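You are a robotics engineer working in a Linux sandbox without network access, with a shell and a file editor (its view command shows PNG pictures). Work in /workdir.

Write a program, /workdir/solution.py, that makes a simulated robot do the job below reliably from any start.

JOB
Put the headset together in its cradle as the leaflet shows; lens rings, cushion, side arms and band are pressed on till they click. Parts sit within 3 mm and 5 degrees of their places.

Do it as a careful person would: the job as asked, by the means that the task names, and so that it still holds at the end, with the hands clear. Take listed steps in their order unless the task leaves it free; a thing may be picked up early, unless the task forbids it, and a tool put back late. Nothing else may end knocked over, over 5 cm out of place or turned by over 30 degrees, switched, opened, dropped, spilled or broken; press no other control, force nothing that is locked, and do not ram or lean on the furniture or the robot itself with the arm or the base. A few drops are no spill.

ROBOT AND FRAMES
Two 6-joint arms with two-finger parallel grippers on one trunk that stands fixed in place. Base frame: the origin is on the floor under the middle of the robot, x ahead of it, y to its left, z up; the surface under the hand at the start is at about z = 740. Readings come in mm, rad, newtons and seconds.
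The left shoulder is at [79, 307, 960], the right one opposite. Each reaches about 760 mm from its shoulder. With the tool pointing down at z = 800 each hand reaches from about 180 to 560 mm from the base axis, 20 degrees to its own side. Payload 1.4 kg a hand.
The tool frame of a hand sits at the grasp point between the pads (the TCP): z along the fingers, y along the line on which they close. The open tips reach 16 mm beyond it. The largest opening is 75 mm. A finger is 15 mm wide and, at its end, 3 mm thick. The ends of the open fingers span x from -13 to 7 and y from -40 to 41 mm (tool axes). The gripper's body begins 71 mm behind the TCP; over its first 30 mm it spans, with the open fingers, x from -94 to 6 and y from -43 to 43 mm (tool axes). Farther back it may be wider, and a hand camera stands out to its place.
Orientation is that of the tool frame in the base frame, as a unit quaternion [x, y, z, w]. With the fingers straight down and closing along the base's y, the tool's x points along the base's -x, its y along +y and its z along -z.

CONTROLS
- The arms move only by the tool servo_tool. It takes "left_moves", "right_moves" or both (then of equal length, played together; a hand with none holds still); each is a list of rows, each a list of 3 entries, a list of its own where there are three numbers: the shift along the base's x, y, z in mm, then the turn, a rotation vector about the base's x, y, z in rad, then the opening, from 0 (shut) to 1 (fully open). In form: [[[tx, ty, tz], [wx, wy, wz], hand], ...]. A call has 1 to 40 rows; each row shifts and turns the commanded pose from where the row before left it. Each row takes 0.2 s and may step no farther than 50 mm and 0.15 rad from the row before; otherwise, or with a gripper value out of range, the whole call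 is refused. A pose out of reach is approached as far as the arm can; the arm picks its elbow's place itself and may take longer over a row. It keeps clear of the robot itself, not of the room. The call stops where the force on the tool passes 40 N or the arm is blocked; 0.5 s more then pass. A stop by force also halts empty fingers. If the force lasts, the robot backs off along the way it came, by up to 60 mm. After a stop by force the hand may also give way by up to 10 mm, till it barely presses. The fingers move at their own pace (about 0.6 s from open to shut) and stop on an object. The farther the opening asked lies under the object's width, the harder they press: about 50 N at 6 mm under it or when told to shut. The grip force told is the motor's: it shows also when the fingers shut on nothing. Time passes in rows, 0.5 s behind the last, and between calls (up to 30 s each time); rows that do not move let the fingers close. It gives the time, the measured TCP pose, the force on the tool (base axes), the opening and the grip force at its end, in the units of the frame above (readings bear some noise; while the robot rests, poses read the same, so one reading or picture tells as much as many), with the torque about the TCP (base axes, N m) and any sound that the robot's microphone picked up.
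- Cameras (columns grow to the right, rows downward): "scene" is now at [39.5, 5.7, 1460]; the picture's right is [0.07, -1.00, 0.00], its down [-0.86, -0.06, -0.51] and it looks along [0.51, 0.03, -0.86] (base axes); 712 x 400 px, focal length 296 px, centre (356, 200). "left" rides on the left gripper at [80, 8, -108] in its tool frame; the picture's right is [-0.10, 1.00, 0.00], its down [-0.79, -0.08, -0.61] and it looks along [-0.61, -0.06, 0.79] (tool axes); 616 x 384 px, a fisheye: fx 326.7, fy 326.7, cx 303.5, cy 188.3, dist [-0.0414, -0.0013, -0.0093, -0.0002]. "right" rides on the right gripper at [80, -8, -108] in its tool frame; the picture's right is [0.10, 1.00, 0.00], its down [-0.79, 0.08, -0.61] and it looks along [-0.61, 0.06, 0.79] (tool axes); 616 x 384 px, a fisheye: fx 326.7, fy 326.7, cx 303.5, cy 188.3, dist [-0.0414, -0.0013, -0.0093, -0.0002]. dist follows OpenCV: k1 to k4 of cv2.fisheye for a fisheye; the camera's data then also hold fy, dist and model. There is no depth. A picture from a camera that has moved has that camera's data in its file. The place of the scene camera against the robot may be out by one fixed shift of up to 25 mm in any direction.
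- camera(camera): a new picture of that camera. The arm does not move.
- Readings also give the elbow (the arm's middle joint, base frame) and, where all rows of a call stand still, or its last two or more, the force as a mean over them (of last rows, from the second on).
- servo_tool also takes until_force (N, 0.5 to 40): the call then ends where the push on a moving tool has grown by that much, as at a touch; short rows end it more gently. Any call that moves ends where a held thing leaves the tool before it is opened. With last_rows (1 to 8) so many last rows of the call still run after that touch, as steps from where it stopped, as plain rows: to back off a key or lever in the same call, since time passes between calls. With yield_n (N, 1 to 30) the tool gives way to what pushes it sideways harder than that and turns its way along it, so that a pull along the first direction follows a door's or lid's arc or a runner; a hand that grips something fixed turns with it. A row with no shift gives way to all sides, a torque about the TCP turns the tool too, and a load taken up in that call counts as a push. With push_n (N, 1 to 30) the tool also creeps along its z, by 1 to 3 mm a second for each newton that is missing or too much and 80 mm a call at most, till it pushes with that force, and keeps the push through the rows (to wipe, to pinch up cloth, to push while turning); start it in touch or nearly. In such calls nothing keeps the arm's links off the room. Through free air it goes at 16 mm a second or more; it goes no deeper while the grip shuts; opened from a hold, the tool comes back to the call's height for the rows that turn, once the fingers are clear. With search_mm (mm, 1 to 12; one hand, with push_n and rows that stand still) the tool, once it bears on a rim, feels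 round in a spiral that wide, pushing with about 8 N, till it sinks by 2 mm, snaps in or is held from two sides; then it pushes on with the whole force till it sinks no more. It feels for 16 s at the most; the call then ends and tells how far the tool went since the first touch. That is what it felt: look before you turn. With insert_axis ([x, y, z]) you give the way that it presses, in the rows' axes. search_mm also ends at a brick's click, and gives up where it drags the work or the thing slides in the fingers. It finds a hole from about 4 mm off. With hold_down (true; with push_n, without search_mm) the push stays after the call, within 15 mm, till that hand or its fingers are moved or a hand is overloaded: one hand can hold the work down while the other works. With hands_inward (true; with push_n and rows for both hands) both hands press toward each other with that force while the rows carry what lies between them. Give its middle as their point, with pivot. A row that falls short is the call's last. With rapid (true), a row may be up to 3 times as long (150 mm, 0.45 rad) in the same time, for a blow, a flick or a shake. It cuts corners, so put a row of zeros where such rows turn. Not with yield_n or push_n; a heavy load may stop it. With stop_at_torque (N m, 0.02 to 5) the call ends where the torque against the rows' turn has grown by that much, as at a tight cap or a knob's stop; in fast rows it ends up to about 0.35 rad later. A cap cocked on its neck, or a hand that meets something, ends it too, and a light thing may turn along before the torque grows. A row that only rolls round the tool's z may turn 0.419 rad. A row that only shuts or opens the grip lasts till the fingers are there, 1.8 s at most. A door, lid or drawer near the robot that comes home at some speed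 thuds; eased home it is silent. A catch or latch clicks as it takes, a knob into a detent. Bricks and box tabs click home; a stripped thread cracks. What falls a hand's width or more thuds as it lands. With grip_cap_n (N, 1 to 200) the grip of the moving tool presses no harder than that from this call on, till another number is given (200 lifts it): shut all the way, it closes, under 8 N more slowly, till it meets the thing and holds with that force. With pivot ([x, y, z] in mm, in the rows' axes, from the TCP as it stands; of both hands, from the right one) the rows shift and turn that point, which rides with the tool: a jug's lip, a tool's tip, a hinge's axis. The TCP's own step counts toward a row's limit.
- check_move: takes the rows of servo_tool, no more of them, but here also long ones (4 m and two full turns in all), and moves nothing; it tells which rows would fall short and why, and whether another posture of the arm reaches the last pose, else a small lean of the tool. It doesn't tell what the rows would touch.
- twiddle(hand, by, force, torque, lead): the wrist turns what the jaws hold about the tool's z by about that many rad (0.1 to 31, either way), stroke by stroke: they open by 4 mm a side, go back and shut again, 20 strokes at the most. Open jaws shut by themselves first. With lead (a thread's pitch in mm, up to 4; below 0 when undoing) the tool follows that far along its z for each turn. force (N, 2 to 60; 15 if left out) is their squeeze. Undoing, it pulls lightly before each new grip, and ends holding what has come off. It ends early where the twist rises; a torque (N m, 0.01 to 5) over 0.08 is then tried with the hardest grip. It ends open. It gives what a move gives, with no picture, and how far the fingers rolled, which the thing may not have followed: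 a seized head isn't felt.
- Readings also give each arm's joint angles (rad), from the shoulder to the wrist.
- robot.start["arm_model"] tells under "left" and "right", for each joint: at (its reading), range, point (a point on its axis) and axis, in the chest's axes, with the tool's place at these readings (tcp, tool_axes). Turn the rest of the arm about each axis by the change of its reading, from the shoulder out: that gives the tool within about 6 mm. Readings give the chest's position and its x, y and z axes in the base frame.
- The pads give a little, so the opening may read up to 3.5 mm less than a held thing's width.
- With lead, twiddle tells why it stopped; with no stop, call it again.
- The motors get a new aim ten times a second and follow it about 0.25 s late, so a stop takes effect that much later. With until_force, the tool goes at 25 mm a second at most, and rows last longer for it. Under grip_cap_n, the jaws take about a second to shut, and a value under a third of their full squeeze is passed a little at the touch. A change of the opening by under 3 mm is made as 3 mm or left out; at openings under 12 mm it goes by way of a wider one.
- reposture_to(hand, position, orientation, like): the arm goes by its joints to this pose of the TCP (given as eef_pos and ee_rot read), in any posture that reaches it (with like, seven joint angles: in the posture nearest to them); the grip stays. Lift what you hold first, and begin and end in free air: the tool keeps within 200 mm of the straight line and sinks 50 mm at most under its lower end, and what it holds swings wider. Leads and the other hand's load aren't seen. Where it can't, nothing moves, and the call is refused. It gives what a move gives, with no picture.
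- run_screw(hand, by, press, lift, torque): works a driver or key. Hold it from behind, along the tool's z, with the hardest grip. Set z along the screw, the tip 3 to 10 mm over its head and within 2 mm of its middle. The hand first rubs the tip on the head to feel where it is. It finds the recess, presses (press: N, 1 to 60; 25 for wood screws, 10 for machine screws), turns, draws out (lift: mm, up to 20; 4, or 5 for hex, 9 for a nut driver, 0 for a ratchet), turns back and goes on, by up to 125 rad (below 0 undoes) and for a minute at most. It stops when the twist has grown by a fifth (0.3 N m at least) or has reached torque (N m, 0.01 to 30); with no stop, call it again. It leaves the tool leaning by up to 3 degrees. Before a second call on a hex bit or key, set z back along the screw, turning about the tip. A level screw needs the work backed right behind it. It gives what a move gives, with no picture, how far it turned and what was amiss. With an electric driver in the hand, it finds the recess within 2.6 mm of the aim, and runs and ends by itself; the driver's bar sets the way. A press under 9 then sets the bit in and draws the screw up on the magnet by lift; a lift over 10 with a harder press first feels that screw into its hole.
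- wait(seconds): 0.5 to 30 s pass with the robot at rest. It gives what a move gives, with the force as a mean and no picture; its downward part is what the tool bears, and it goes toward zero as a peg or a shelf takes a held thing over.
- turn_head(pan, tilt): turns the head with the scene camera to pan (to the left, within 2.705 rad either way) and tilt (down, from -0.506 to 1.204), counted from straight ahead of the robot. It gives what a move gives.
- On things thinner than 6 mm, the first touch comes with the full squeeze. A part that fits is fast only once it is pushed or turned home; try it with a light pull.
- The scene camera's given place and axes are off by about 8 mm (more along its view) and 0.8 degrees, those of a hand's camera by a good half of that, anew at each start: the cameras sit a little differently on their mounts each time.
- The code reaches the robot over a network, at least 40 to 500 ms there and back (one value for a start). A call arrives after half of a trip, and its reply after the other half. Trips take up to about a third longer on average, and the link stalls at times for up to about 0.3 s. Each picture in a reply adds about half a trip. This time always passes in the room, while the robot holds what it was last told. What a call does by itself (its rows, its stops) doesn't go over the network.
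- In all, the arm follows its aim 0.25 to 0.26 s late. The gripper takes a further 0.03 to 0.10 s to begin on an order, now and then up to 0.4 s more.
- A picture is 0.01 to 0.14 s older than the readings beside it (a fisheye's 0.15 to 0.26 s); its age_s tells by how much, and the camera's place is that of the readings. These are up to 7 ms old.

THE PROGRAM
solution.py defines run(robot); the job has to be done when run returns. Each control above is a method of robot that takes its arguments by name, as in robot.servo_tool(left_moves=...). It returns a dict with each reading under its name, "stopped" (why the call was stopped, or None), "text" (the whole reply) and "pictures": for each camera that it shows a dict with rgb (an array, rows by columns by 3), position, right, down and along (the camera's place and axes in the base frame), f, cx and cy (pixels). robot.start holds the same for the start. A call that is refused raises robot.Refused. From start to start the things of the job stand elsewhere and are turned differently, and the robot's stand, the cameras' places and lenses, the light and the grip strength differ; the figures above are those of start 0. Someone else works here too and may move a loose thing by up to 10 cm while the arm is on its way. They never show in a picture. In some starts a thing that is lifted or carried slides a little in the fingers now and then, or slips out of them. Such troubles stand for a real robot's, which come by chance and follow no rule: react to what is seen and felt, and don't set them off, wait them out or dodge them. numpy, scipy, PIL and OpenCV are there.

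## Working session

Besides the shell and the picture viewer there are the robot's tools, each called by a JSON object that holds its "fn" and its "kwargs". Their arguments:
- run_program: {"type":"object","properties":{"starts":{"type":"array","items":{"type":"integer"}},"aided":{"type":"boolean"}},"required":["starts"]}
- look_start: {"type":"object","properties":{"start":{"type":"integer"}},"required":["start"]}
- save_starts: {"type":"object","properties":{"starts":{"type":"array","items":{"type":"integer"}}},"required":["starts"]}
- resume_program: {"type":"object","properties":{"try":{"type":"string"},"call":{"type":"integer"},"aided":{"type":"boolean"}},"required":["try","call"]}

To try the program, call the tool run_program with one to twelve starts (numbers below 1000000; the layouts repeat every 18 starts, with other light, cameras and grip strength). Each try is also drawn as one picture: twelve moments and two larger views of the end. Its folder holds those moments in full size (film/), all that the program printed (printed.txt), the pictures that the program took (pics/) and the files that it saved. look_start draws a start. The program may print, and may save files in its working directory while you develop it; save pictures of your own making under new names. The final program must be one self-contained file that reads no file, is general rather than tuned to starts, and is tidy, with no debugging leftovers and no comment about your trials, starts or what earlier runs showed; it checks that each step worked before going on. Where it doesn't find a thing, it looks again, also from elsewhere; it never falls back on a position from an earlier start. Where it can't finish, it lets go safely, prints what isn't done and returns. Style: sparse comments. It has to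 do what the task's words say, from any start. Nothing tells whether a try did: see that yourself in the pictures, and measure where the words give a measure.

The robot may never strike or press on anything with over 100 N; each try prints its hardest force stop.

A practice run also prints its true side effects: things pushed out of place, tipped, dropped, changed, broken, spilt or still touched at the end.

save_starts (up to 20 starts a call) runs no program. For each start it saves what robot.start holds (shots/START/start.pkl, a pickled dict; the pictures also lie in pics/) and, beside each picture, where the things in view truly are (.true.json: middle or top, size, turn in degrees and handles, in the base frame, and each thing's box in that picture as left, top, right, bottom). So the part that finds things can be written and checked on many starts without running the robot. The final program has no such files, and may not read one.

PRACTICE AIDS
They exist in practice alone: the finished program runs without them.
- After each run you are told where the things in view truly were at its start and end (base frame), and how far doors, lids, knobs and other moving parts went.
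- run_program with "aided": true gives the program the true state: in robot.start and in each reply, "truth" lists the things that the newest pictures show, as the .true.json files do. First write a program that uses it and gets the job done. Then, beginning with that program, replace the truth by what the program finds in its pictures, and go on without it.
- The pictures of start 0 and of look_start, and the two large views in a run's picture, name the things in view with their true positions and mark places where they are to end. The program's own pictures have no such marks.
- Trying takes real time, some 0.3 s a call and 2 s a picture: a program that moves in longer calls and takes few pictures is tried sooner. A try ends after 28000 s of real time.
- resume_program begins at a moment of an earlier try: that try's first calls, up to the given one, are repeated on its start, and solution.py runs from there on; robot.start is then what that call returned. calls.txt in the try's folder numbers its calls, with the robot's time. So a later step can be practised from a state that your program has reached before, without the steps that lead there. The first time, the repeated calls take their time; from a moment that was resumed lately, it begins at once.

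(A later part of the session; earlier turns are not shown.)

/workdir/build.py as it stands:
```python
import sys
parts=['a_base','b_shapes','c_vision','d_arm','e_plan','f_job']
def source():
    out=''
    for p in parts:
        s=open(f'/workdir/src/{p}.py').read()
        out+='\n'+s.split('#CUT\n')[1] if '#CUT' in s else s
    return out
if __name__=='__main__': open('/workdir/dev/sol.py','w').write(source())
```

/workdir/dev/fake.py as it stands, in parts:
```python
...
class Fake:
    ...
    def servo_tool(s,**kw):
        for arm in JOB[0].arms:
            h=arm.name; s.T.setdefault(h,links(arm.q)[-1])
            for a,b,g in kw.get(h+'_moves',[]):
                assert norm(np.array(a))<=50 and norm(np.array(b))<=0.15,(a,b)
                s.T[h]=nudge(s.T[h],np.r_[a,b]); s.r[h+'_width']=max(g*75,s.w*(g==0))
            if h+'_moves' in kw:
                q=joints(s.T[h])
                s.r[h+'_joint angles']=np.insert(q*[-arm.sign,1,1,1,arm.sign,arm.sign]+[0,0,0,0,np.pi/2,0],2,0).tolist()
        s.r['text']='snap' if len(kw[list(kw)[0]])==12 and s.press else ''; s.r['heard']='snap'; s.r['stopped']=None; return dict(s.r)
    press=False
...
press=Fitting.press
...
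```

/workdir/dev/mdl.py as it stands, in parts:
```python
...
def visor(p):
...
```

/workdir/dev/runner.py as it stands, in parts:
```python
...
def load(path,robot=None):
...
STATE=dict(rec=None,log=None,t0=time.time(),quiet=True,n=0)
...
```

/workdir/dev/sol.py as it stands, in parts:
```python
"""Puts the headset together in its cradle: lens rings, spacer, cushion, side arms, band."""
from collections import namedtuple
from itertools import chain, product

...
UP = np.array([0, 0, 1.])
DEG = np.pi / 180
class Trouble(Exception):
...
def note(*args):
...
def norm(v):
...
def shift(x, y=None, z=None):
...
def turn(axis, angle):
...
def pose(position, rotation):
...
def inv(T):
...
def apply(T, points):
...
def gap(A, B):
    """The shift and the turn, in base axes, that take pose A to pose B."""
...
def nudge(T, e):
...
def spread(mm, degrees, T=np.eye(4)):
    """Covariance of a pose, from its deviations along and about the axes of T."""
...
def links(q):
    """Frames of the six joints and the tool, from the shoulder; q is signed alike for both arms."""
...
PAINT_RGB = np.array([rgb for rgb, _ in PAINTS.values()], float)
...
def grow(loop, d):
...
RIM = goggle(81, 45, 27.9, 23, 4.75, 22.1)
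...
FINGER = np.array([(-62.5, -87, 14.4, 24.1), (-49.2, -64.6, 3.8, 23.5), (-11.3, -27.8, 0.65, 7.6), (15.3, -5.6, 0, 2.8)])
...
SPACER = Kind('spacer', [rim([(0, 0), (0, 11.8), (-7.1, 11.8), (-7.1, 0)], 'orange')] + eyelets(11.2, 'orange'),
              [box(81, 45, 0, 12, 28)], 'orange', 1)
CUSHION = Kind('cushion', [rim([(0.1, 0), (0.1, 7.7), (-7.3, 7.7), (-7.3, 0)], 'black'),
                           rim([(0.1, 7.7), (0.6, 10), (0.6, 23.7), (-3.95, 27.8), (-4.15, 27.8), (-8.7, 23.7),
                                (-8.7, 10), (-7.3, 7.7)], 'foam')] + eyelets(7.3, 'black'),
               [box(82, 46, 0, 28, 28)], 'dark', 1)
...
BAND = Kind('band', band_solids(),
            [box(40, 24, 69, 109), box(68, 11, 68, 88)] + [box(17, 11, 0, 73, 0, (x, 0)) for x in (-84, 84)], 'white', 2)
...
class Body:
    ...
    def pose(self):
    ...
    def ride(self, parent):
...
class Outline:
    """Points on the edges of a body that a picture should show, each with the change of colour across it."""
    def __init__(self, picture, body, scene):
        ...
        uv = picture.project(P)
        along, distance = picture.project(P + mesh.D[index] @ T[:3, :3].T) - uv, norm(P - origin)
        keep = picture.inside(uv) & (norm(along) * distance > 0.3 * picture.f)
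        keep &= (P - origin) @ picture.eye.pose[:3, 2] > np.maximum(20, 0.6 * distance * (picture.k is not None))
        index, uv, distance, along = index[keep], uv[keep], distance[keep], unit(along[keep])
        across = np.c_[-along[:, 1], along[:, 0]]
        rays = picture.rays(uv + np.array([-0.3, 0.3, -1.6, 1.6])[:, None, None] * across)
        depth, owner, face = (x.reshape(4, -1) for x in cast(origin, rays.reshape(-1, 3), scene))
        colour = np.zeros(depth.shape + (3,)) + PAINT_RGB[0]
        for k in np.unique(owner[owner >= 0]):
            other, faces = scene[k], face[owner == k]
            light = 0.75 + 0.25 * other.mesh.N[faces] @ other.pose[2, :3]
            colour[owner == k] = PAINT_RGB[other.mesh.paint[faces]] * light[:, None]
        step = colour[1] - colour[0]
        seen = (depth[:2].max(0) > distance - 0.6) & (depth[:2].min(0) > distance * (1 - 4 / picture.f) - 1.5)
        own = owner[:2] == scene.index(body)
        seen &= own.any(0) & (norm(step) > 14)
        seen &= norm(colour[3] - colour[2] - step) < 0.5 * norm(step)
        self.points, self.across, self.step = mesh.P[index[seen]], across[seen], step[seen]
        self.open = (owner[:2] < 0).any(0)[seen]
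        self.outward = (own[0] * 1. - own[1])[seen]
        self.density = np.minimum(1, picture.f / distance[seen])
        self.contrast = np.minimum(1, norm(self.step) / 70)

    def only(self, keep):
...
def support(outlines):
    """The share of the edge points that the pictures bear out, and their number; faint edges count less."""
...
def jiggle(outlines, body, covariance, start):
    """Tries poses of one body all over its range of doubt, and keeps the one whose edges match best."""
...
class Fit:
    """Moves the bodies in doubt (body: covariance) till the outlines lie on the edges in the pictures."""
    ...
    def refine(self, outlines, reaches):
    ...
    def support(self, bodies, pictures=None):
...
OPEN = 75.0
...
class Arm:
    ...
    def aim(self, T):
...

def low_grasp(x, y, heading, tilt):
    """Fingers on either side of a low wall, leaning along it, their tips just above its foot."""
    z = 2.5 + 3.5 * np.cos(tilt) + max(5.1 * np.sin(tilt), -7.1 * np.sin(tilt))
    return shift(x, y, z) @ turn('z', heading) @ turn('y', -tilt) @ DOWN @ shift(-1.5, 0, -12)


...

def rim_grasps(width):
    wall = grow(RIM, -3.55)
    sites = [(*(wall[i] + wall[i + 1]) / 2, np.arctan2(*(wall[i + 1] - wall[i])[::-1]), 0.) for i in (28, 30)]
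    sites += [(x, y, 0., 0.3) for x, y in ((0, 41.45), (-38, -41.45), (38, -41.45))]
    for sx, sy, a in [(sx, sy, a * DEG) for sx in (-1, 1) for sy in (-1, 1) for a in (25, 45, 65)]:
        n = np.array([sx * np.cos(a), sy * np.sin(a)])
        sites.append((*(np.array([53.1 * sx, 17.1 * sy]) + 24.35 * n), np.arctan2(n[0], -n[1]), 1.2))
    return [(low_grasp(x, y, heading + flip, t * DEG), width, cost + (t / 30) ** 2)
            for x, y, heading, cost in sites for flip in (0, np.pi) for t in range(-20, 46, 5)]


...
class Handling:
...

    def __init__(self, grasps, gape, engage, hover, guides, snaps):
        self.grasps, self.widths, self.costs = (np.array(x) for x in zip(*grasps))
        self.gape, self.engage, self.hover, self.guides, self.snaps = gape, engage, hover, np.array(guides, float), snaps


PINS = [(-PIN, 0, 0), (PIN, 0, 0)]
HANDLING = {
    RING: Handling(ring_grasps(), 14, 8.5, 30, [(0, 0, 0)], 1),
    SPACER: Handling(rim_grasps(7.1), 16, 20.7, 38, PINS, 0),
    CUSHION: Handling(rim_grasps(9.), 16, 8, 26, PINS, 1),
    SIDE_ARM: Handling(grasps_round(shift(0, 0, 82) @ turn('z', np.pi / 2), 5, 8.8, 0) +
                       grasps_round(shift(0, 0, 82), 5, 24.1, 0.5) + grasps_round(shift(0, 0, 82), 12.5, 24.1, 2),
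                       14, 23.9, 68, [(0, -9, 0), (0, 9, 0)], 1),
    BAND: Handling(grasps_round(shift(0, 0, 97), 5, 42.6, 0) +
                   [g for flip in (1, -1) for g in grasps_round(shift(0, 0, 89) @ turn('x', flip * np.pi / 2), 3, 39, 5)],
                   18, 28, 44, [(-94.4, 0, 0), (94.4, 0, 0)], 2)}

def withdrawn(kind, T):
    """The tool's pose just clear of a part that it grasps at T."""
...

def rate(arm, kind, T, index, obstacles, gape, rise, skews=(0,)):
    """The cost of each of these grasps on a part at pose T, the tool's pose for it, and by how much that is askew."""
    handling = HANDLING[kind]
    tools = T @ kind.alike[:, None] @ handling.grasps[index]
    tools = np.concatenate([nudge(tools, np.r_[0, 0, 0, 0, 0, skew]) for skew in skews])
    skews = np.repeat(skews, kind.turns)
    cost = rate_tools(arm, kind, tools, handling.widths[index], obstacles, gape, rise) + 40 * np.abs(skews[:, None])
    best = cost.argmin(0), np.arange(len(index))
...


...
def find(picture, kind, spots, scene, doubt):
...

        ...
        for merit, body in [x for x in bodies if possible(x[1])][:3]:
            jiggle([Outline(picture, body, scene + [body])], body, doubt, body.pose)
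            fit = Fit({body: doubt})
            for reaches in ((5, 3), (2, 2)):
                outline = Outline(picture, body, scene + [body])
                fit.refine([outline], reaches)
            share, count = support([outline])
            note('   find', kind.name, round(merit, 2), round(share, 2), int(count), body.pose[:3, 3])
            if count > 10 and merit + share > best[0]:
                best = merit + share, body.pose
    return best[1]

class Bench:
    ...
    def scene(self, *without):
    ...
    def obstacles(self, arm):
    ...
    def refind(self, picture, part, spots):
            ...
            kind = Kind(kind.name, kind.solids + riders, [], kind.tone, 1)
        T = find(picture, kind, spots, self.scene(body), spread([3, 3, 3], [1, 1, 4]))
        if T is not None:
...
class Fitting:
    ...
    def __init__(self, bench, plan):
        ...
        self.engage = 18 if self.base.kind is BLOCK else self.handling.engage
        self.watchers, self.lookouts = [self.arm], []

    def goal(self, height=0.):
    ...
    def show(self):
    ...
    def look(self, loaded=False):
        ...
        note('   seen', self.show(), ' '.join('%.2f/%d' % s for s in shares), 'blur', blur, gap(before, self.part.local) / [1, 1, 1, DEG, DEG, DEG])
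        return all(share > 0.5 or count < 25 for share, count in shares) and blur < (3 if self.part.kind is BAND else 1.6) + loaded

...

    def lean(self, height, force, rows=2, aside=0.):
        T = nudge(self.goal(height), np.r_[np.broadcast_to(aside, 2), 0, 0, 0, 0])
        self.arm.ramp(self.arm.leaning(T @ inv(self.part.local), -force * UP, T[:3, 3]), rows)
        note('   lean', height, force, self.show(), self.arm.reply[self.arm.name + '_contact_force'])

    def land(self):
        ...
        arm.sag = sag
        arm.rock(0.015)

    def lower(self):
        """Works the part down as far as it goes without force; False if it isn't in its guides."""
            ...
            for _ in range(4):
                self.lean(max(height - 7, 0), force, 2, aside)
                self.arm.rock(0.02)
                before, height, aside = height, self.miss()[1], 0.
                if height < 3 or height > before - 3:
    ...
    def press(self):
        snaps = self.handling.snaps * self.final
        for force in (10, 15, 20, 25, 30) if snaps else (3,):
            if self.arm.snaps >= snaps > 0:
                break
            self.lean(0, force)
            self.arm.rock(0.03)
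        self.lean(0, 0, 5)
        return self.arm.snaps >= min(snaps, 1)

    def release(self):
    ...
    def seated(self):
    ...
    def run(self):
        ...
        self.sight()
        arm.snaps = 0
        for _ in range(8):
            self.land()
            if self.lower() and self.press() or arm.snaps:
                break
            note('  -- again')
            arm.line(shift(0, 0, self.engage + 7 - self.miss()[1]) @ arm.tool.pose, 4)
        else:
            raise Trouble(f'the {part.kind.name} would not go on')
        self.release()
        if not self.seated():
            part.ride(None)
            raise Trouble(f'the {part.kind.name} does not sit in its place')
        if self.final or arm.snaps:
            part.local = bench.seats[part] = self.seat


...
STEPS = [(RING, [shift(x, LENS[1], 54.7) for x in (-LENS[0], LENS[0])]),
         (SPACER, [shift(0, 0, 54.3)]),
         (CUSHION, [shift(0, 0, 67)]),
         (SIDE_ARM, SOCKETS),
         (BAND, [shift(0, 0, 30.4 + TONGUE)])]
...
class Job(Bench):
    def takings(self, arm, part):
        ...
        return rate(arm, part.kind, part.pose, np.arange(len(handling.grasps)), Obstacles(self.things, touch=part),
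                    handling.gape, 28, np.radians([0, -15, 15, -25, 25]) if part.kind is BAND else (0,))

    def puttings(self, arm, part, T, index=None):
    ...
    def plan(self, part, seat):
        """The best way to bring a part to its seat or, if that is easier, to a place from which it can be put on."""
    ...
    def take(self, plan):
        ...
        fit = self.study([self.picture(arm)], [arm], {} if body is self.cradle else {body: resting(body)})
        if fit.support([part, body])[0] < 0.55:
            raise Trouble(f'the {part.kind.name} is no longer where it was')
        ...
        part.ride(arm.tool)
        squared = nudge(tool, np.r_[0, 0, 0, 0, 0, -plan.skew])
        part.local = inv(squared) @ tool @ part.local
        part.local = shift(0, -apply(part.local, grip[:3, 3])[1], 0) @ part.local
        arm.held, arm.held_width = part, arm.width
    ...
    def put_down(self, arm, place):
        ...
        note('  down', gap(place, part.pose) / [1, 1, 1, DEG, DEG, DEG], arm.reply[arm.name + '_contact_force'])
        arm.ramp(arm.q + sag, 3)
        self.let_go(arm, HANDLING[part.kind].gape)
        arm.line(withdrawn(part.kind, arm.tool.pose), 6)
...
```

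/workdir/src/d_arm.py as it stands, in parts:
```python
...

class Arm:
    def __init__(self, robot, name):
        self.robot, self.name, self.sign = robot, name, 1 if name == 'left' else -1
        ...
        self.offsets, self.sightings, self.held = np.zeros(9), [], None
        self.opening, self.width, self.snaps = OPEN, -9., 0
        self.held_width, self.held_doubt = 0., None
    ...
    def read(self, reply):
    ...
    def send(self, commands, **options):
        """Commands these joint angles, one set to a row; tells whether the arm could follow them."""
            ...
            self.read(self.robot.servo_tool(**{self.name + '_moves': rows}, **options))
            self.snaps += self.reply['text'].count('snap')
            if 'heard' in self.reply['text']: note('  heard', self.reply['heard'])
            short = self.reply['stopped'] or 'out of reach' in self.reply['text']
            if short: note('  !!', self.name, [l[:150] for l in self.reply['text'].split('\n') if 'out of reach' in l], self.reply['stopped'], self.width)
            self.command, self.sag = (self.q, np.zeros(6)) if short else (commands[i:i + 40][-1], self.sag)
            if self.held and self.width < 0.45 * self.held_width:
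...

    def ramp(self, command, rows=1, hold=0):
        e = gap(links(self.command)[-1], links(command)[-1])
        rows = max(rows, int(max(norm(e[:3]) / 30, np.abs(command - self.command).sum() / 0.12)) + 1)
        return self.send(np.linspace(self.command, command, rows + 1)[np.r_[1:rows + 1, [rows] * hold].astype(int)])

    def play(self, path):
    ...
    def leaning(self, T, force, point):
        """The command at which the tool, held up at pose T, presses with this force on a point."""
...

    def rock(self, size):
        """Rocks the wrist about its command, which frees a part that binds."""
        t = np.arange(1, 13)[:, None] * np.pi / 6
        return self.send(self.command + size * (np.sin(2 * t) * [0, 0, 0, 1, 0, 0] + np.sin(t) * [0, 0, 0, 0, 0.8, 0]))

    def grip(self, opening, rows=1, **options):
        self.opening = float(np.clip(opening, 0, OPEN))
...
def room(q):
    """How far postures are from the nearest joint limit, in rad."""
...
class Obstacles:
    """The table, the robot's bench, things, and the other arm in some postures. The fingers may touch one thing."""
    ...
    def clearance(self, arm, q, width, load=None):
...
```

View /workdir/pics/s.png

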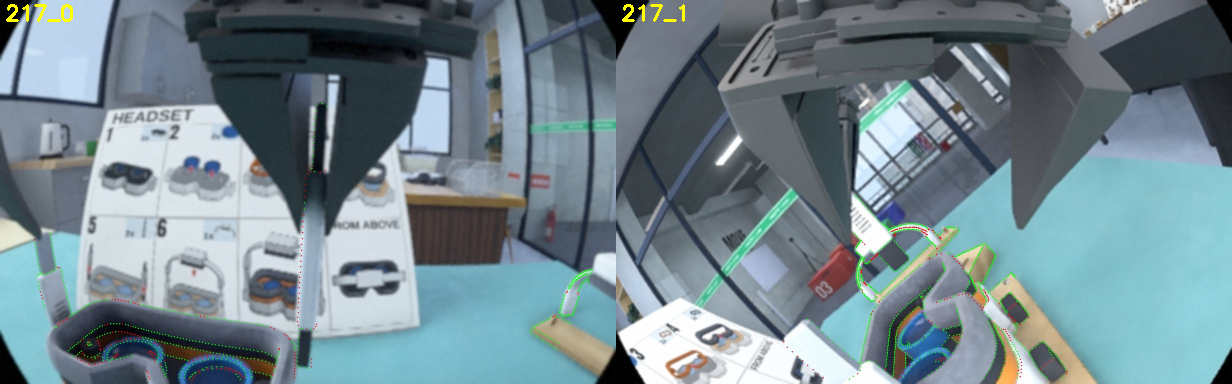

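```bash
cd /workdir && grep "find cushion" runs/019_start6/notes.txt; grep -h "find \(cushion\|spacer\)" runs/019_start[0-57]/notes.txt | awk '{print $1,$3,$4,$5}' | tr '\n' ';'; cat > /tmp/t.py <<'E'
import sys; sys.path.insert(0,'/workdir/dev')
from runner import *
wall=grow(RIM,-3.55); A,B=wall,np.roll(wall,-1,0)
def dist(p):
    d=B-A; t=np.clip(((p[:,None]-A)*d).sum(-1)/(d*d).sum(-1),0,1); return norm(p[:,None]-A-t[...,None]*d).min(1)
def pts(width):
    z,u=np.meshgrid(np.linspace(15.3,-30,46),np.linspace(0,1,25)); z,u=z.ravel(),u.ravel()
    back,inner,outer=(np.interp(z,FINGER[:,0],FINGER[:,k]) for k in (1,2,3))
    x=6.6+u*(back-6.6); one=np.vstack([np.c_[x,inner+width/2,z],np.c_[x,outer+u*(inner+2.5-outer)+width/2,z]]); return np.vstack([one,one*[1,-1,1]])
for kind,half,lift in ((CUSHION,lambda z:np.interp(z,[0,7.7,10,23.7,27.8,28],[3.7,3.7,4.65,4.65,0,-20]),0),(CUSHION,lambda z:np.interp(z,[0,7.7,10,23.7,27.8,28],[3.7,3.7,4.65,4.65,0,-20]),5),(SPACER,lambda z:np.interp(z,[0,11.8,12],[3.55,3.55,-20]),0)):
    H=HANDLING[kind]; print(kind.name,lift)
    for s in (0,3,4,6,8,9,10,11,12,13,14,15,16):
      for f in (0,1):
        out=[]
        for t in range(0,14,2):
            G=shift(0,0,lift)@H.grasps[s*28+f*14+t]; r=[]
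            for w in (H.widths[0],H.widths[0]+12,H.widths[0]+16):
                p=apply(G,pts(w)); r.append((dist(p[:,:2])-half(p[:,2])).min())
            out.append('%4.1f/%3.1f/%3.1f'%tuple(r))
        if s<7 and (f==0 or s==0): print(s,f,' '.join(out))
E
python3 /tmp/t.py
```

```text
[4]    find cushion 0.84 0.89 391 [375.2 389.8 737.1]
[4]    find cushion 0.75 0.54 396 [386.6 383.4 739.8]
[4]    find cushion 0.65 0.56 360 [389.4 379.9 734.2]
[134]    find cushion 0.83 0.51 564 [378.8 398.9 734.1]
[134]    find cushion 0.73 0.61 537 [373.  394.1 741.1]
[134]    find cushion 0.61 0.23 512 [390.6 383.2 743.4]
[4] spacer 0.72 0.99;[4] spacer 0.62 0.86;[4] spacer 0.51 0.41;[4] cushion 0.79 0.78;[4] cushion 0.64 0.59;[4] cushion 0.57 0.57;[97] spacer 0.82 0.99;[97] spacer 0.72 0.77;[97] spacer 0.56 0.19;[140] cushion 0.83 0.88;[140] cushion 0.71 0.65;[140] cushion 0.58 0.28;[148] cushion 0.82 0.91;[148] cushion 0.72 0.71;[148] cushion 0.56 0.23;[158] cushion 0.81 0.92;[158] cushion 0.71 0.73;[158] cushion 0.56 0.29;[4] spacer 0.72 1.00;[4] spacer 0.63 0.83;[4] spacer 0.55 0.48;[4] cushion 0.79 0.83;[4] cushion 0.70 0.59;[4] cushion 0.63 0.50;[97] spacer 0.80 0.97;[97] spacer 0.70 0.77;[97] spacer 0.53 0.16;[134] cushion 0.86 0.87;[134] cushion 0.78 0.67;[134] cushion 0.69 0.30;[4] spacer 0.72 1.00;[4] spacer 0.62 0.80;[4] spacer 0.55 0.67;[4] cushion 0.84 0.91;[4] cushion 0.77 0.76;[4] cushion 0.62 0.59;[99] spacer 0.74 0.74;[99] spacer 0.69 0.44;[99] spacer 0.58 0.97;[140] cushion 0.83 0.91;[140] cushion 0.72 0.71;[140] cushion 0.60 0.14;[4] spacer 0.72 0.99;[4] spacer 0.63 0.85;[4] spacer 0.54 0.44;[4] cushion 0.83 0.79;[4] cushion 0.74 0.71;[4] cushion 0.63 0.29;[101] spacer 0.76 0.97;[101] spacer 0.65 0.73;[101] spacer 0.52 0.15;[137] cushion 0.83 0.73;[137] cushion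 0.76 0.58;[137] cushion 0.59 0.11;[4] spacer 0.70 0.99;[4] spacer 0.61 0.82;[4] spacer 0.51 0.46;[4] cushion 0.79 0.90;[4] cushion 0.72 0.82;[4] cushion 0.64 0.58;[96] spacer 0.74 1.00;[96] spacer 0.62 0.75;[96] spacer 0.58 0.75;[133] cushion 0.83 0.95;[133] cushion 0.73 0.74;[133] cushion 0.62 0.22;[4] spacer 0.79 1.00;[4] spacer 0.69 0.81;[4] spacer 0.54 0.51;[4] cushion 0.83 0.88;[4] cushion 0.73 0.75;[4] cushion 0.67 0.27;[95] spacer 0.76 0.97;[95] spacer 0.66 0.74;[95] spacer 0.54 0.23;[128] cushion 0.83 0.82;[128] cushion 0.72 0.60;[128] cushion 0.58 0.10;[4] spacer 0.76 0.99;[4] spacer 0.67 0.84;[4] spacer 0.55 0.41;[4] cushion 0.79 0.89;[4] cushion 0.70 0.71;[4] cushion 0.59 0.11;[96] spacer 0.74 0.93;[96] spacer 0.62 0.70;[96] spacer 0.50 0.17;[136] cushion 0.85 0.76;[136] cushion 0.74 0.60;[136] cushion 0.56 0.09;cushion 0
0 0 -4.6/-4.6/-4.6 -4.6/-4.6/-4.6 -4.6/-4.6/-4.6 -4.2/-0.9/-1.4 -0.8/2.9/3.1 -1.6/2.1/3.3 -4.6/-1.3/-0.0
0 1 -4.6/-4.6/-4.6 -4.6/-4.6/-4.6 -4.6/-4.4/-4.3 -4.2/-0.5/0.8 -0.8/2.9/4.2 -1.6/1.3/0.9 -4.6/-3.2/-3.7
3 0 -4.6/-4.6/-4.6 -4.6/-4.6/-4.6 -4.6/-4.5/-4.4 -4.5/-1.5/-0.3 -1.9/1.9/3.1 -0.1/4.4/5.7 -0.2/5.7/7.6
4 0 -4.6/-4.6/-4.5 -4.6/-1.4/-0.2 -1.9/3.2/4.8 -0.2/5.7/7.5 -0.1/3.8/5.1 -2.7/1.0/2.3 -4.6/-2.3/-1.1
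6 0 -4.6/-4.6/-4.6 -4.6/-4.6/-4.6 -4.6/-4.6/-4.6 -4.6/-2.5/-1.1 -4.3/0.5/1.9 -4.6/-0.2/1.2 -4.6/-3.2/-1.8
cushion 5
0 0 -4.6/-4.6/-4.6 -4.6/-4.6/-4.6 -4.5/-3.2/-3.6 -2.3/1.5/1.3 -0.2/4.2/4.8 -0.2/4.4/5.6 -1.9/1.8/3.1
0 1 -4.6/-4.6/-4.6 -4.6/-4.6/-4.3 -4.5/-2.4/-1.1 -2.3/1.5/2.7 -0.2/4.2/5.5 -0.2/4.4/4.1 -1.9/1.1/0.6
3 0 -4.6/-4.5/-4.6 -4.6/-4.5/-4.5 -4.6/-3.4/-2.2 -3.3/0.4/1.7 -0.5/3.2/4.4 -0.2/5.1/6.3 -0.2/5.8/7.6
4 0 -4.6/-3.1/-2.4 -2.3/2.6/4.2 -0.5/5.1/6.9 -0.1/5.9/7.9 -0.2/5.2/6.4 -0.4/3.3/4.6 -3.0/0.8/2.0
6 0 -4.6/-4.6/-4.6 -4.6/-4.6/-4.5 -4.6/-4.2/-2.8 -4.6/-0.8/0.6 -3.3/1.5/3.0 -3.1/1.6/3.2 -4.5/-0.4/1.0
spacer 0
0 0 -3.3/-1.8/-2.2 -2.6/1.1/1.6 -1.2/2.5/3.4 -0.0/5.0/6.2 -0.0/6.0/7.7 -0.0/6.0/8.0 -0.0/6.0/8.0
0 1 -3.3/-1.8/-0.6 -2.6/1.1/2.4 -1.2/2.5/3.8 -0.0/5.0/6.2 -0.0/6.0/7.7 -0.0/6.0/8.0 -0.0/6.0/8.0
3 0 -3.5/-2.9/-1.6 -3.5/0.1/1.3 -2.3/1.5/2.7 -0.0/3.9/5.2 -0.0/5.4/6.6 -0.0/6.0/7.6 -0.0/6.0/8.0
4 0 -0.4/5.2/7.0 -0.0/6.0/7.9 -0.0/6.0/8.0 -0.0/6.0/8.0 -0.0/6.0/8.0 -0.0/6.0/8.0 -0.0/6.0/7.2
6 0 -3.5/-3.3/-2.4 -3.5/-1.1/0.3 -3.4/0.1/1.5 -2.9/1.9/3.5 -2.2/3.1/4.7 -1.8/3.8/5.4 -1.8/3.6/5.2
```

```bash
cd /workdir && ls runs/019_start3/ck runs/019_start3/st | tail -n 4; cat dev/tplan.py; cat > /tmp/t.py <<'E'
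import sys; sys.path.insert(0,'/workdir/dev')
from runner import *
STATE['log']=sys.stdout
np.set_printoptions(precision=2)
job=load('/workdir/runs/019_start3/st/263.pkl')[0]
band=[b for b in job.things if b.kind is BAND][0]
p=job.plan(band,STEPS[-1][1][0]); arm=p.arm
print(p.cost,p.grasp,p.tool,arm.q)
q=arm.aim(withdrawn(BAND,p.tool)); print(q,room(q)); ob=job.obstacles(arm); print(ob.clearance(arm,np.array([arm.q,q]),57))
for b in job.things: print(b.kind.name, b.pose[:3,3], Obstacles([b]).clearance(arm,np.array([q]),57))
H=HANDLING[BAND]
for a in job.arms:
    t=job.takings(a,band); s=job.puttings(a,band,job.visor.pose@STEPS[-1][1][0])[0]
    print([(k,round(t[0][k],1),round(t[2][k],2),round(s[k],1)) for k in range(len(s)) if np.isfinite(t[0][k])])
E
python3 /tmp/t.py
```

```text
260.pkl
263.pkl
265.pkl
267.pkl
import sys; sys.path.insert(0,'/workdir/dev')
from fake import *
STATE['log']=open('/dev/null','w')
for n in map(int,sys.argv[1:]):
    JOB.clear(); job=Job(Fake(n)); job.things,job.cradle,job.visor=load(f'/workdir/dev/job{n}.pkl'); line=f'{n}'; t=time.time()
    for kind,seats in STEPS:
        while job.free(seats):
            parts=[b for b in job.things if b.kind is kind and b not in job.seats]
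            p,seat=job.choose(parts,job.free(seats))
            if not p.arm: line+=f' |{kind.name[:4]} NONE'; break
            line+=f' |{kind.name[:4]} {p.arm.name[0]}{p.cost:.1f}'+(f' skew{p.skew/DEG:.0f}' if p.skew else '')
            p.part.parent,p.part.local=p.base,p.place
            if p.final: job.seats[p.part]=p.place
            else: line+=f' via {p.base and p.base.kind.name} {p.place[:2,3]}'
            if len(line)>400: break
    print(line,f'{time.time()-t:.0f}s',flush=True)
9.059895056782823 100 [[   0.81   -0.      0.59  596.2 ]
 [  -0.59    0.      0.81 -324.2 ]
 [  -0.     -1.     -0.    829.  ]
 [   0.      0.      0.      1.  ]] [-0.37  0.62  1.53  0.55  0.74  0.87]
[-0.47  1.15  1.9  -1.47  1.38  1.58] 0.06824840484471206
[38.47  8.35]
cradle [497.26  86.58 739.99] [36.5]
visor [497.51  86.65 739.38] [36.5]
leaflet [729.92 222.53 740.01] [36.5]
spacer [497.58  86.61 793.43] [36.5]
cushion [497.57  86.69 806.45] [36.5]
band [ 597.16 -321.19  740.  ] [8.35]
band rest [ 511.89 -268.5   740.04] [36.5]
lens ring [507.66 118.59 793.93] [36.5]
lens ring [507.39  54.86 793.92] [36.5]
slotted block [502.14 -63.86 740.01] [36.5]
side arm [497.92 180.75 769.75] [36.5]
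side arm [497.2   -7.43 769.84] [36.5]
[]
[(11, 20.0, -0.44, inf), (12, 15.0, -0.26, inf), (13, 15.1, -0.26, inf), (14, 19.1, -0.44, inf), (15, 19.4, -0.44, inf), (16, 20.4, -0.44, inf), (22, 22.0, -0.44, inf), (23, 19.6, -0.44, inf), (24, 19.0, -0.44, inf), (25, 18.7, -0.44, inf), (26, 15.9, -0.26, 2.3), (27, 18.7, -0.44, 1.5), (28, 19.1, -0.44, 1.6), (59, 19.4, -0.44, inf), (74, 12.4, 0.26, 1.1), (76, 1.9, 0.0, 1.4), (78, 12.4, -0.26, inf), (80, 19.6, -0.44, inf), (97, 19.3, 0.44, 1.0), (98, 12.4, 0.26, 1.1), (100, 1.9, 0.0, 1.4), (102, 12.4, -0.26, inf), (104, 19.6, -0.44, inf)]
```

```bash
cd /workdir && W=150 ./nv 019_start3 173 'hunt|settle|find|study|checkpoint' | head -32;  W=150 ./nv 019_start1 264 'hunt|settle|find|study|checkpoint' | head -24; grep -h -B1 -A3 "heard snap" runs/019_start[147]/notes.txt | grep -E "opened|lean 0 0" | cut -c1-110
```

```text
[173] refound slotted block [0.3 -1.3 0.6]
[173] side arm left 3.16 62 0 direct
[178] at grasp [1 -0.2 0.8 -0 -0.4 0.2] [-4.5, 4.9, 0.7]
[179] width 23 24.10 [1 -1.2 1 -0.2 -0.1 -0.2]
[181] lookouts 36 [3 1 10 0] [-0.7 -0.3 0.8 0.9]
[182] watching [72.7 -224.8 120.1]
[184] seen [3.3 -2.7 69.2 0.5 -1 1.8] 0.83/85 0.69/80 blur 0.90 [-0.4 0.6 2.3 -1.5 0.4 -0.6]
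[187] seen [-0.6 0 30.7 0.3 0.3 -0 ] 0.91/97 0.77/85 blur 0.71 [-0 -0 -0 -0.2 0 -0.1]
[187] before [-0.6 0 30.7 0.3 0.3 -0 ]
[191] seen [-0.2 -0.2 15.9 -0.2 0.2 0.6] 0.98/86 0.80/58 blur 0.71 [0 -0.1 0 -0.3 0 -0.3]
[192] lean 8.90 2 [-0.3 -0.8 14.4 -0 0.1 0.2] [-0.8, -1.0, 1.9]
[194] lean 2.42 2 [1 0.1 9.4 -0 -0.1 0.2] [-1.2, -0.6, 3.1]
[197] seen [-0.4 -0.2 3.4 0 0.1 1.3] 0.90/83 0.81/59 blur 0.70 [-0.1 -0.1 0.1 -0.1 0 -0.2]
[198] lean 0 2 [0.7 0.1 3.3 0.1 -0.1 0.6] [-0.9, -0.2, 2.3]
[201] seen [-0.5 0 3.3 0.2 0.5 1.3] 0.94/82 0.78/60 blur 0.72 [0.1 -0.1 -0.1 -0.2 0.2 -0.2]
[202] lean 0 6 [-0.4 1.3 1.7 0.6 0.5 0.5] [-6.6, -3.7, 5.0]
[205] seen [-0.5 0.1 3 0.4 0.7 1.1] 0.92/85 0.81/59 blur 0.71 [0.1 -0 -0.1 -0.2 0.2 -0.2]
[206] lean 0 10 [0.1 2.3 0.6 1 0.5 0.7] [-3.4, -3.3, 8.1]
[209] seen [-0.5 -0 2.3 0.4 0.8 0.9] 0.88/85 0.82/59 blur 0.70 [0 -0 -0.1 0 0 -0.1]
[210] lean 0 10 [-0.9 2 -0.4 0.9 0.7 0.6] [-1.1, -1.9, 8.1]
[212] lean 0 15 [0.1 2.8 -2.2 0.9 0.5 0.5] [1.3, -1.4, 13.8]
[214] lean 0 20 [-0.5 3.7 -3.9 0.9 0.6 0.5] [-0.9, -2.5, 17.7]
[215] heard snap
[216] heard pop
[216] lean 0 0 [0.6 0.1 0.9 -0 0.2 0.3] [-4.9, -2.6, -1.8]
[217] heard snap
[217] opened [0.8 -0.7 0.9 -0 0.3 0.5]
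[220] after [-0.4 -1.9 0.2 -0.7 0.1 0.5] 0.87 180
[223] refound slotted block [3.7 -2.3 -0.5]
[223] side arm right 2.96 62 0 direct
[228] at grasp [0.7 0.5 -0.4 0 0.1 0.2] [-2.8, -1.3, 1.4]
[229] width 23.40 24.10 [2.1 1.2 0.9 0.1 -0.3 0.3]
[264] width 41.50 42.60 [0.4 -0 0.5 0.3 0.2 0 ]
[266] lookouts 36 [1 0 32 18] [12.4 12.9 13.4 13.5]
[267] watching [227.9 127.2 164.9]
[269] seen [-6 -0.4 40.8 -0.7 0.4 0 ] 0.93/97 0.81/269 blur 1.37 [-1.5 0.8 1.7 -0.4 -0.5 0.3]
[274] seen [-3.2 0.9 35.1 -0.2 0.4 0.1] 0.91/99 0.82/279 blur 1.26 [-0.4 0.2 0.3 -0.1 -0.2 0.1]
[278] before [-0.5 0.4 33.6 0 0 -0.1]
[282] seen [0.3 -1.5 21.7 -0.3 -0.4 -0.1] 0.92/100 0.85/276 blur 1.35 [-0.2 -0.1 0.1 0.1 -0.1 0 ]
[283] lean 15.15 2 [1 -1 19.1 -0.2 -0.7 -0 ] [0.4, 0.7, 0.6]
[285] lean 3.47 2 [0.2 -0.9 3.3 -0.7 -0 -0.1] [1.8, 1.2, -0.2]
[287] lean 0 2 [0.3 -0.8 2.4 -0.4 -0.2 0.1] [0.9, 0.4, 1.0]
[290] seen [0.5 -0.8 0.5 0 0.1 -0.3] 0.76/99 0.88/259 blur 1.69 [-0.1 -0.1 0.1 0.1 -0.1 0 ]
[291] lean 0 10 [0.7 -2.2 -1.6 -0.5 0.1 -0.5] [-1.7, 0.0, 6.1]
[293] lean 0 15 [-0.3 -0.8 -2.5 -0.5 0.3 -0.1] [1.8, -0.8, 13.1]
[295] heard snap
[295] lean 0 20 [-1.5 -3.3 -4.8 -0.9 0.7 -0.3] [-0.2, -1.0, 19.2]
[297] lean 0 25 [-3.6 -6 -8.7 -1.3 1.4 -0.2] [-4.0, -0.9, 19.9]
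[299] lean 0 30 [-5.1 -6.2 -14 -1.7 2.1 -0.2] [-1.1, -1.0, 25.0]
[301] lean 0 0 [1.4 -0.8 1.4 0.1 -0.1 -0 ] [3.5, 0.9, -0.6]
[302] opened [1.1 0.3 1.8 0.1 -0.2 0.1]
[305] after [0.4 -1.3 -0.8 0 0.1 -0.1] 0.91 364
[307] end 990s real, 111s cpu
[51]    lean 0 0 [-0.9  0.1 -0.7 -0.1  0.7 -0.5] [0.6, 1.2, 1.4]
[90]    lean 0 0 [-0.2  1.   1.3  0.1  0.1  0.3] [5.1, 3.3, -0.7]
[91]   opened [-0.3  1.1  1.3  0.1  0.1  0.2]
[164]    lean 0 0 [ 0.2  0.8 -0.7  0.  -0.1  0.1] [-5.6, 3.7, -0.2]
[165]   opened [ 0.3  0.7 -0.2 -0.  -0.2  0.1]
[206]    lean 0 0 [-0.7  2.3  0.7 -0.  -0.   0.3] [3.5, 1.5, 0.5]
[207]   opened [-0.9  2.6  1.5  0.   0.   0.4]
[249]    lean 0 0 [ 0.4 -1.3  0.8 -0.7  0.1  0.2] [2.0, -0.2, 3.0]
[250]   opened [ 1.8  0.4  1.2 -0.5 -0.2  0.2]
[54]    lean 0 0 [-0.5 -2.6  0.9 -0.7 -0.   0. ] [1.2, 1.1, -1.5]
[55]   opened [ 0.1 -1.3  0.9 -0.6 -0.1  0.2]
[89]    lean 0 0 [-1.3 -0.2 -0.5  0.1  0.2 -0.1] [0.3, 0.1, 0.2]
[159]    lean 0 0 [ 0.9  0.3  1.5 -0.2 -0.   0.2] [1.3, -2.0, -0.7]
[160]   opened [ 0.9  0.3  1.5 -0.2 -0.   0.2]
[199]    lean 0 0 [ 0.4  0.6  1.2 -0.1 -0.1 -0.2] [0.1, -0.4, -2.5]
[200]   opened [-0.4 -0.8  1.3 -0.2  0.2 -0.1]
[56]    lean 0 0 [ 0.5 -1.4  0.7 -0.3  0.5 -0.7] [-2.0, -1.2, 0.8]
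[89]    lean 0 0 [-0.1 -0.6 -0.1 -0.1 -0.1 -0. ] [-1.1, 1.3, -0.8]
[90]   opened [-0.2 -0.9 -0.1 -0.2 -0.  -0. ]
[165]    lean 0 0 [ 0.8  0.4  0.6 -0.4 -0.2  0.2] [-1.2, 0.1, 0.0]
[166]   opened [ 0.5 -0.5  0.6 -0.4 -0.2 -0.1]
[211]    lean 0 0 [ 0.1  0.5  0.8  0.1 -0.1  0.2] [4.2, 2.3, 1.4]
[212]   opened [-0.3  1.3  0.5  0.1  0.   0.3]
[251]    lean 0 0 [-0.9  1.3  0.9  0.4  0.5 -0. ] [3.6, 0.7, 0.8]
[252]   opened [ 1.1  2.   0.9  0.4 -0.3  0.3]
```

```bash
cd /workdir && python3 - <<'E'
def edit(p,*pairs):
    s=open(p).read()
    for a,b in pairs:
        assert s.count(a)==1,(p,a,s.count(a))
        s=s.replace(a,b)
    open(p,'w').write(s)
open('/workdir/dev/ed.py','w').write('''def edit(p,*pairs):
    p='/workdir/src/'+p+'.py'; s=open(p).read()
    for a,b in pairs:
        assert s.count(a)==1,(p,a,s.count(a))
        s=s.replace(a,b)
    open(p,'w').write(s)
''')
import sys; sys.path.insert(0,'dev'); from ed import edit
edit('a_base',("from collections import namedtuple\n","import re\nfrom collections import namedtuple\n"))
edit('c_vision',
("""        colour = np.zeros(depth.shape + (3,)) + PAINT_RGB[0]
        for k in np.unique(owner[owner >= 0]):
            other, faces = scene[k], face[owner == k]
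            light = 0.75 + 0.25 * other.mesh.N[faces] @ other.pose[2, :3]
            colour[owner == k] = PAINT_RGB[other.mesh.paint[faces]] * light[:, None]
""","""        paint, light = np.zeros(depth.shape, int), np.ones(depth.shape)
        for k in np.unique(owner[owner >= 0]):
            other, faces = scene[k], face[owner == k]
            paint[owner == k] = other.mesh.paint[faces]
            light[owner == k] = 0.75 + 0.25 * other.mesh.N[faces] @ other.pose[2, :3]
        colour = PAINT_RGB[paint] * light[..., None]
"""),
("""        self.contrast = np.minimum(1, norm(self.step) / 70)
""","""        unshaded = norm(PAINT_RGB[paint[1]] - PAINT_RGB[paint[0]])[seen]
        self.contrast = np.minimum(1, np.minimum(norm(self.step), unshaded + 20) / 70)
"""))
edit('d_arm',
("self.opening, self.width, self.snaps = OPEN, -9., 0","self.opening, self.width, self.sounds = OPEN, -9., []"),
("            self.snaps += self.reply['text'].count('snap')\n","            self.sounds += re.findall('snap|pop', str(self.reply.get('heard')))\n"),
("self.command, self.sag = (self.q, np.zeros(6)) if short else (commands[i:i + 40][-1], self.sag)","self.command = self.q if short else commands[i:i + 40][-1]"),
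("""    def ramp(self, command, rows=1, hold=0):
        e = gap(links(self.command)[-1], links(command)[-1])
        rows = max(rows, int(max(norm(e[:3]) / 30, np.abs(command - self.command).sum() / 0.12)) + 1)
        return self.send(np.linspace(self.command, command, rows + 1)[np.r_[1:rows + 1, [rows] * hold].astype(int)])
""","""    def push(self, command, rocking=0., then=None):
        \"\"\"Eases to a command, rocks the wrist about it, which frees a part that binds, and eases on to another.\"\"\"
        t = np.arange(1, 13 * (rocking > 0))[:, None] * np.pi / 6
        rows = [ramp(self.command, command),
                command + rocking * (np.sin(2 * t) * [0, 0, 0, 1, 0, 0] + np.sin(t) * [0, 0, 0, 0, 0.8, 0])]
        return self.send(np.vstack(rows if then is None else rows + [ramp(command, then), then, then]))
"""),
("""    def rock(self, size):
        \"\"\"Rocks the wrist about its command, which frees a part that binds.\"\"\"
        t = np.arange(1, 13)[:, None] * np.pi / 6
        return self.send(self.command + size * (np.sin(2 * t) * [0, 0, 0, 1, 0, 0] + np.sin(t) * [0, 0, 0, 0, 0.8, 0]))

""",""),
("""class Arm:
""","""def ramp(a, b):
    rows = int(max(norm(gap(links(a)[-1], links(b)[-1])[:3]) / 25, np.abs(b - a).sum() / 0.12)) + 2
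    return np.linspace(a, b, rows + 1)[1:]


class Arm:
"""))
edit('e_plan',
("def low_grasp(x, y, heading, tilt):","def low_grasp(x, y, heading, tilt, z=2.5):"),
("    z = 2.5 + 3.5 * np.cos(tilt)","    z += 3.5 * np.cos(tilt)"),
("""def rim_grasps(width):
    wall = grow(RIM, -3.55)
    sites = [(*(wall[i] + wall[i + 1]) / 2, np.arctan2(*(wall[i + 1] - wall[i])[::-1]), 0.) for i in (28, 30)]
    sites += [(x, y, 0., 0.3) for x, y in ((0, 41.45), (-38, -41.45), (38, -41.45))]
    for sx, sy, a in [(sx, sy, a * DEG) for sx in (-1, 1) for sy in (-1, 1) for a in (25, 45, 65)]:
        n = np.array([sx * np.cos(a), sy * np.sin(a)])
        sites.append((*(np.array([53.1 * sx, 17.1 * sy]) + 24.35 * n), np.arctan2(n[0], -n[1]), 1.2))
    return [(low_grasp(x, y, heading + flip, t * DEG), width, cost + (t / 30) ** 2)
            for x, y, heading, cost in sites for flip in (0, np.pi) for t in range(-20, 46, 5)]
""","""def rim_grasps(width, z, tilts, aside):
    \"\"\"Grasps on either side of the nose, which is nearest to the middle, and, at a cost, on the straight walls.\"\"\"
    wall = grow(RIM, -3.55)
    sites = [(*(wall[i] + wall[i + 1]) / 2, np.arctan2(*(wall[i + 1] - wall[i])[::-1]), 0) for i in (28, 30)]
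    sites += [(0, 41.45, 0, aside), (-38, -41.45, 0, 2 * aside), (38, -41.45, 0, 2 * aside)]
    return [(low_grasp(x, y, heading + flip, t * DEG, z), width, cost + (t / 30) ** 2)
            for x, y, heading, cost in sites for flip in (0, np.pi) for t in tilts]
"""),
("def __init__(self, grasps, gape, engage, hover, guides, snaps):","def __init__(self, grasps, gape, engage, hover, guides):"),
("self.guides, self.snaps = gape, engage, hover, np.array(guides, float), snaps","self.guides = gape, engage, hover, np.array(guides, float)"),
("[(0, 0, 0)], 1),","[(0, 0, 0)]),"),
("rim_grasps(7.1), 16, 20.7, 38, PINS, 0)","rim_grasps(7.1, 2.5, range(5, 46, 5), 0.3), 16, 20.7, 38, PINS)"),
("rim_grasps(9.), 16, 8, 26, PINS, 1)","rim_grasps(9.3, 5, range(15, 36, 5), 5), 14, 8, 26, PINS)"),
("[(0, -9, 0), (0, 9, 0)], 1),","[(0, -9, 0), (0, 9, 0)]),"),
("[(-94.4, 0, 0), (94.4, 0, 0)], 2)}","[(-94.4, 0, 0), (94.4, 0, 0)])}"),
("""def rate(arm, kind, T, index, obstacles, gape, rise, skews=(0,)):
    \"\"\"The cost of each of these grasps on a part at pose T, the tool's pose for it, and by how much that is askew.\"\"\"
    handling = HANDLING[kind]
    tools = T @ kind.alike[:, None] @ handling.grasps[index]
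    tools = np.concatenate([nudge(tools, np.r_[0, 0, 0, 0, 0, skew]) for skew in skews])
""","""def rate(arm, kind, T, index, obstacles, gape, rise, skews=(0,)):
    \"\"\"The cost of each of these grasps on a part at pose T, the tool's pose for it, and by how much that is askew.\"\"\"
    handling = HANDLING[kind]
    tools = T @ kind.alike[:, None] @ handling.grasps[index]
    tools = np.concatenate([tools @ turn('x', skew) for skew in skews])
"""),
("+ 40 * np.abs(skews[:, None])","+ 15 * np.abs(skews[:, None])"),
)
edit('f_job',
("""            jiggle([Outline(picture, body, scene + [body])], body, doubt, body.pose)
            fit = Fit({body: doubt})
            for reaches in ((5, 3), (2, 2)):
                outline = Outline(picture, body, scene + [body])
                fit.refine([outline], reaches)
            share, count = support([outline])
            note('   find', kind.name, round(merit, 2), round(share, 2), int(count), body.pose[:3, 3])
            if count > 10 and merit + share > best[0]:
                best = merit + share, body.pose
""","""            start = body.pose
            for shaken in (False, True):
                if shaken:
                    body.pose = start
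                    jiggle([Outline(picture, body, scene + [body])], body, doubt, start)
                fit = Fit({body: doubt})
                for reaches in ((7, 5, 3), (2, 2)):
                    outline = Outline(picture, body, scene + [body])
                    fit.refine([outline], reaches)
                share, count = support([outline])
                note('   find', kind.name, round(merit, 2), round(share, 2), int(count), body.pose[:3, 3])
                if count > 10 and merit + share > best[0]:
                    best = merit + share, body.pose
"""),
("spread([3, 3, 3], [1, 1, 4]))","spread([3, 3, 4], [1.5, 1.5, 4]))"),
("        return all(share > 0.5 or count < 25 for share, count in shares) and blur <","        sure = fit.support([self.part])[0] > 0.6 and all(share > 0.4 or count < 25 for share, count in shares)\n        return sure and blur <"),
("""    def lean(self, height, force, rows=2, aside=0.):
        T = nudge(self.goal(height), np.r_[np.broadcast_to(aside, 2), 0, 0, 0, 0])
        self.arm.ramp(self.arm.leaning(T @ inv(self.part.local), -force * UP, T[:3, 3]), rows)
        note('   lean', height, force, self.show(), self.arm.reply[self.arm.name + '_contact_force'])
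""","""    def leaning(self, height, force, aside=0.):
        T = nudge(self.goal(height), np.r_[np.broadcast_to(aside, 2), 0, 0, 0, 0])
        note('   lean', height, force, self.show(), self.arm.reply[self.arm.name + '_contact_force'])
        return self.arm.leaning(T @ inv(self.part.local), -force * UP, T[:3, 3])
"""),
("        arm.rock(0.015)\n","        arm.push(arm.command, 0.015)\n"),
("""                self.lean(max(height - 7, 0), force, 2, aside)
                self.arm.rock(0.02)
""","""                self.arm.push(self.leaning(max(height - 7, 0), force, aside), 0.02)
"""),
("""        snaps = self.handling.snaps * self.final
        for force in (10, 15, 20, 25, 30) if snaps else (3,):
            if self.arm.snaps >= snaps > 0:
                break
            self.lean(0, force)
            self.arm.rock(0.03)
        self.lean(0, 0, 5)
        return self.arm.snaps >= min(snaps, 1)
""","""        for force in (21, 27, 33) if self.clicks else (3,):
            self.arm.push(self.leaning(0, force), 0.03, self.leaning(0, 0.5))
            if self.arm.sounds:
                break
"""),
("        self.watchers, self.lookouts = [self.arm], []\n","        self.clicks = plan.final and self.part.kind is not SPACER\n        self.watchers, self.lookouts = [self.arm], []\n"),
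("""        arm.snaps = 0
        for _ in range(8):
            self.land()
            if self.lower() and self.press() or arm.snaps:
                break
""","""        arm.sounds = []
        for _ in range(8):
            self.land()
            if self.lower() or arm.sounds:
                break
"""),
("""        self.release()
        if not self.seated():
            part.ride(None)
            raise Trouble(f'the {part.kind.name} does not sit in its place')
        if self.final or arm.snaps:
            part.local = bench.seats[part] = self.seat
""","""        self.press()
        self.release()
        clicked = arm.sounds[-1:] == ['snap']
        if not clicked and not self.seated():
            part.ride(None)
            raise Trouble(f'the {part.kind.name} does not sit in its place')
        if self.clicks and not clicked:
            raise Trouble(f'the {part.kind.name} did not click')
        if self.final or clicked:
            part.local = bench.seats[part] = self.seat
"""),
("np.radians([0, -15, 15, -25, 25])","np.radians([0, -7, 7, -14, 14])"),
("""        squared = nudge(tool, np.r_[0, 0, 0, 0, 0, -plan.skew])
        part.local = inv(squared) @ tool @ part.local
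""","""        part.local = turn('x', plan.skew) @ part.local
"""),
("        arm.ramp(arm.q + sag, 3)\n","        arm.push(arm.q + sag)\n"),
("        if fit.support([part, body])[0] < 0.55:","        note('  close', *fit.support([part, body]))\n        if fit.support([part, body])[0] < 0.55:"),
)
E
python3 build.py; sed -i "s/s.r\['text'\]='snap' if len(kw\[list(kw)\[0\]\])==12 and s.press else ''; s.r\['heard'\]='snap';/s.r['text']=''; s.r['heard']='snap' if s.press else None; s.press=False;/" dev/fake.py; (python3 dev/tplan.py 0 1 2 3 4 5 6 7 8 & python3 dev/tplan.py 9 10 11 12 13 14 15 16 17; wait)
```

```text
0 |lens r4.8 |lens r4.1 |spac l4.3 |cush l6.9 via None [420. 360.] |cush l3.3 |side r3.7 |side r2.8 |band r9.0 skew-7 2s
1 |lens r5.5 |lens r3.9 |spac r3.7 |cush l3.2 |side r4.6 |side r2.8 |band r3.0 1s
2 |lens r4.4 |lens l3.8 |spac l4.6 |cush l3.1 |side r2.9 |side l2.7 |band r3.7 2s
3 |lens l4.4 |lens l3.6 |spac l3.6 |cush l2.8 |side l3.2 |side r3.0 |band r8.9 skew14 2s
9 |lens l4.4 |lens r7.2 |spac l3.5 |cush l2.7 |side l4.4 |side r3.5 |band r5.8 9s
4 |lens r5.4 |lens l3.8 |spac l4.0 |cush l2.9 |side l3.2 |side r2.4 |band r3.4 2s
10 |lens l4.9 |lens l4.6 |spac l3.8 |cush l8.2 via None [465. 405.] |cush l3.0 |side l4.1 |side r3.8 |band r5.6 2s
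5 |lens l6.3 |lens l3.8 |spac l3.5 |cush l3.4 |side l4.6 |side r3.0 |band r3.9 2s
6 |lens r4.1 |lens l3.9 |spac l3.7 |cush l2.8 |side l3.0 |side r2.7 |band r2.9 2s
11 |lens l3.4 |lens l3.8 |spac l3.4 |cush l3.1 |side l3.2 |side r2.8 |band r7.1 via None [ 465. -315.] |band r4.3 3s
12 |lens r5.1 |lens l3.8 |spac l4.0 |cush l3.3 |side l3.2 |side l2.6 |band r3.8 2s
7 |lens l3.8 |lens l3.9 |spac l3.6 |cush l2.6 |side l5.2 |side r3.1 |band r3.8 2s
8 |lens l4.6 |lens l4.2 |spac l5.0 |cush l3.4 |side r2.8 |side l2.8 |band r3.9 2s
13 |lens l6.0 |lens l5.8 |spac l9.2 via None [465. 315.] |spac l4.8 |cush NONE |side r8.5 via visor [94.1  0. ] |side l2.5 |side r3.1 |band r9.5 skew-7 3s
14 |lens l6.2 |lens l5.8 |spac l5.0 |cush l4.5 |side l4.3 |side r3.1 |band r7.0 1s
15 |lens l3.4 |lens l3.5 |spac l3.5 |cush l2.6 |side l3.3 |side r3.1 |band r6.2 2s
16 |lens l3.8 |lens r5.2 |spac l3.6 |cush l2.8 |side l3.6 |side r2.5 |band r3.7 2s
17 |lens l3.8 |lens r5.9 |spac l4.1 |cush l2.7 |side l3.0 |side r2.8 |band r4.7 2s
```

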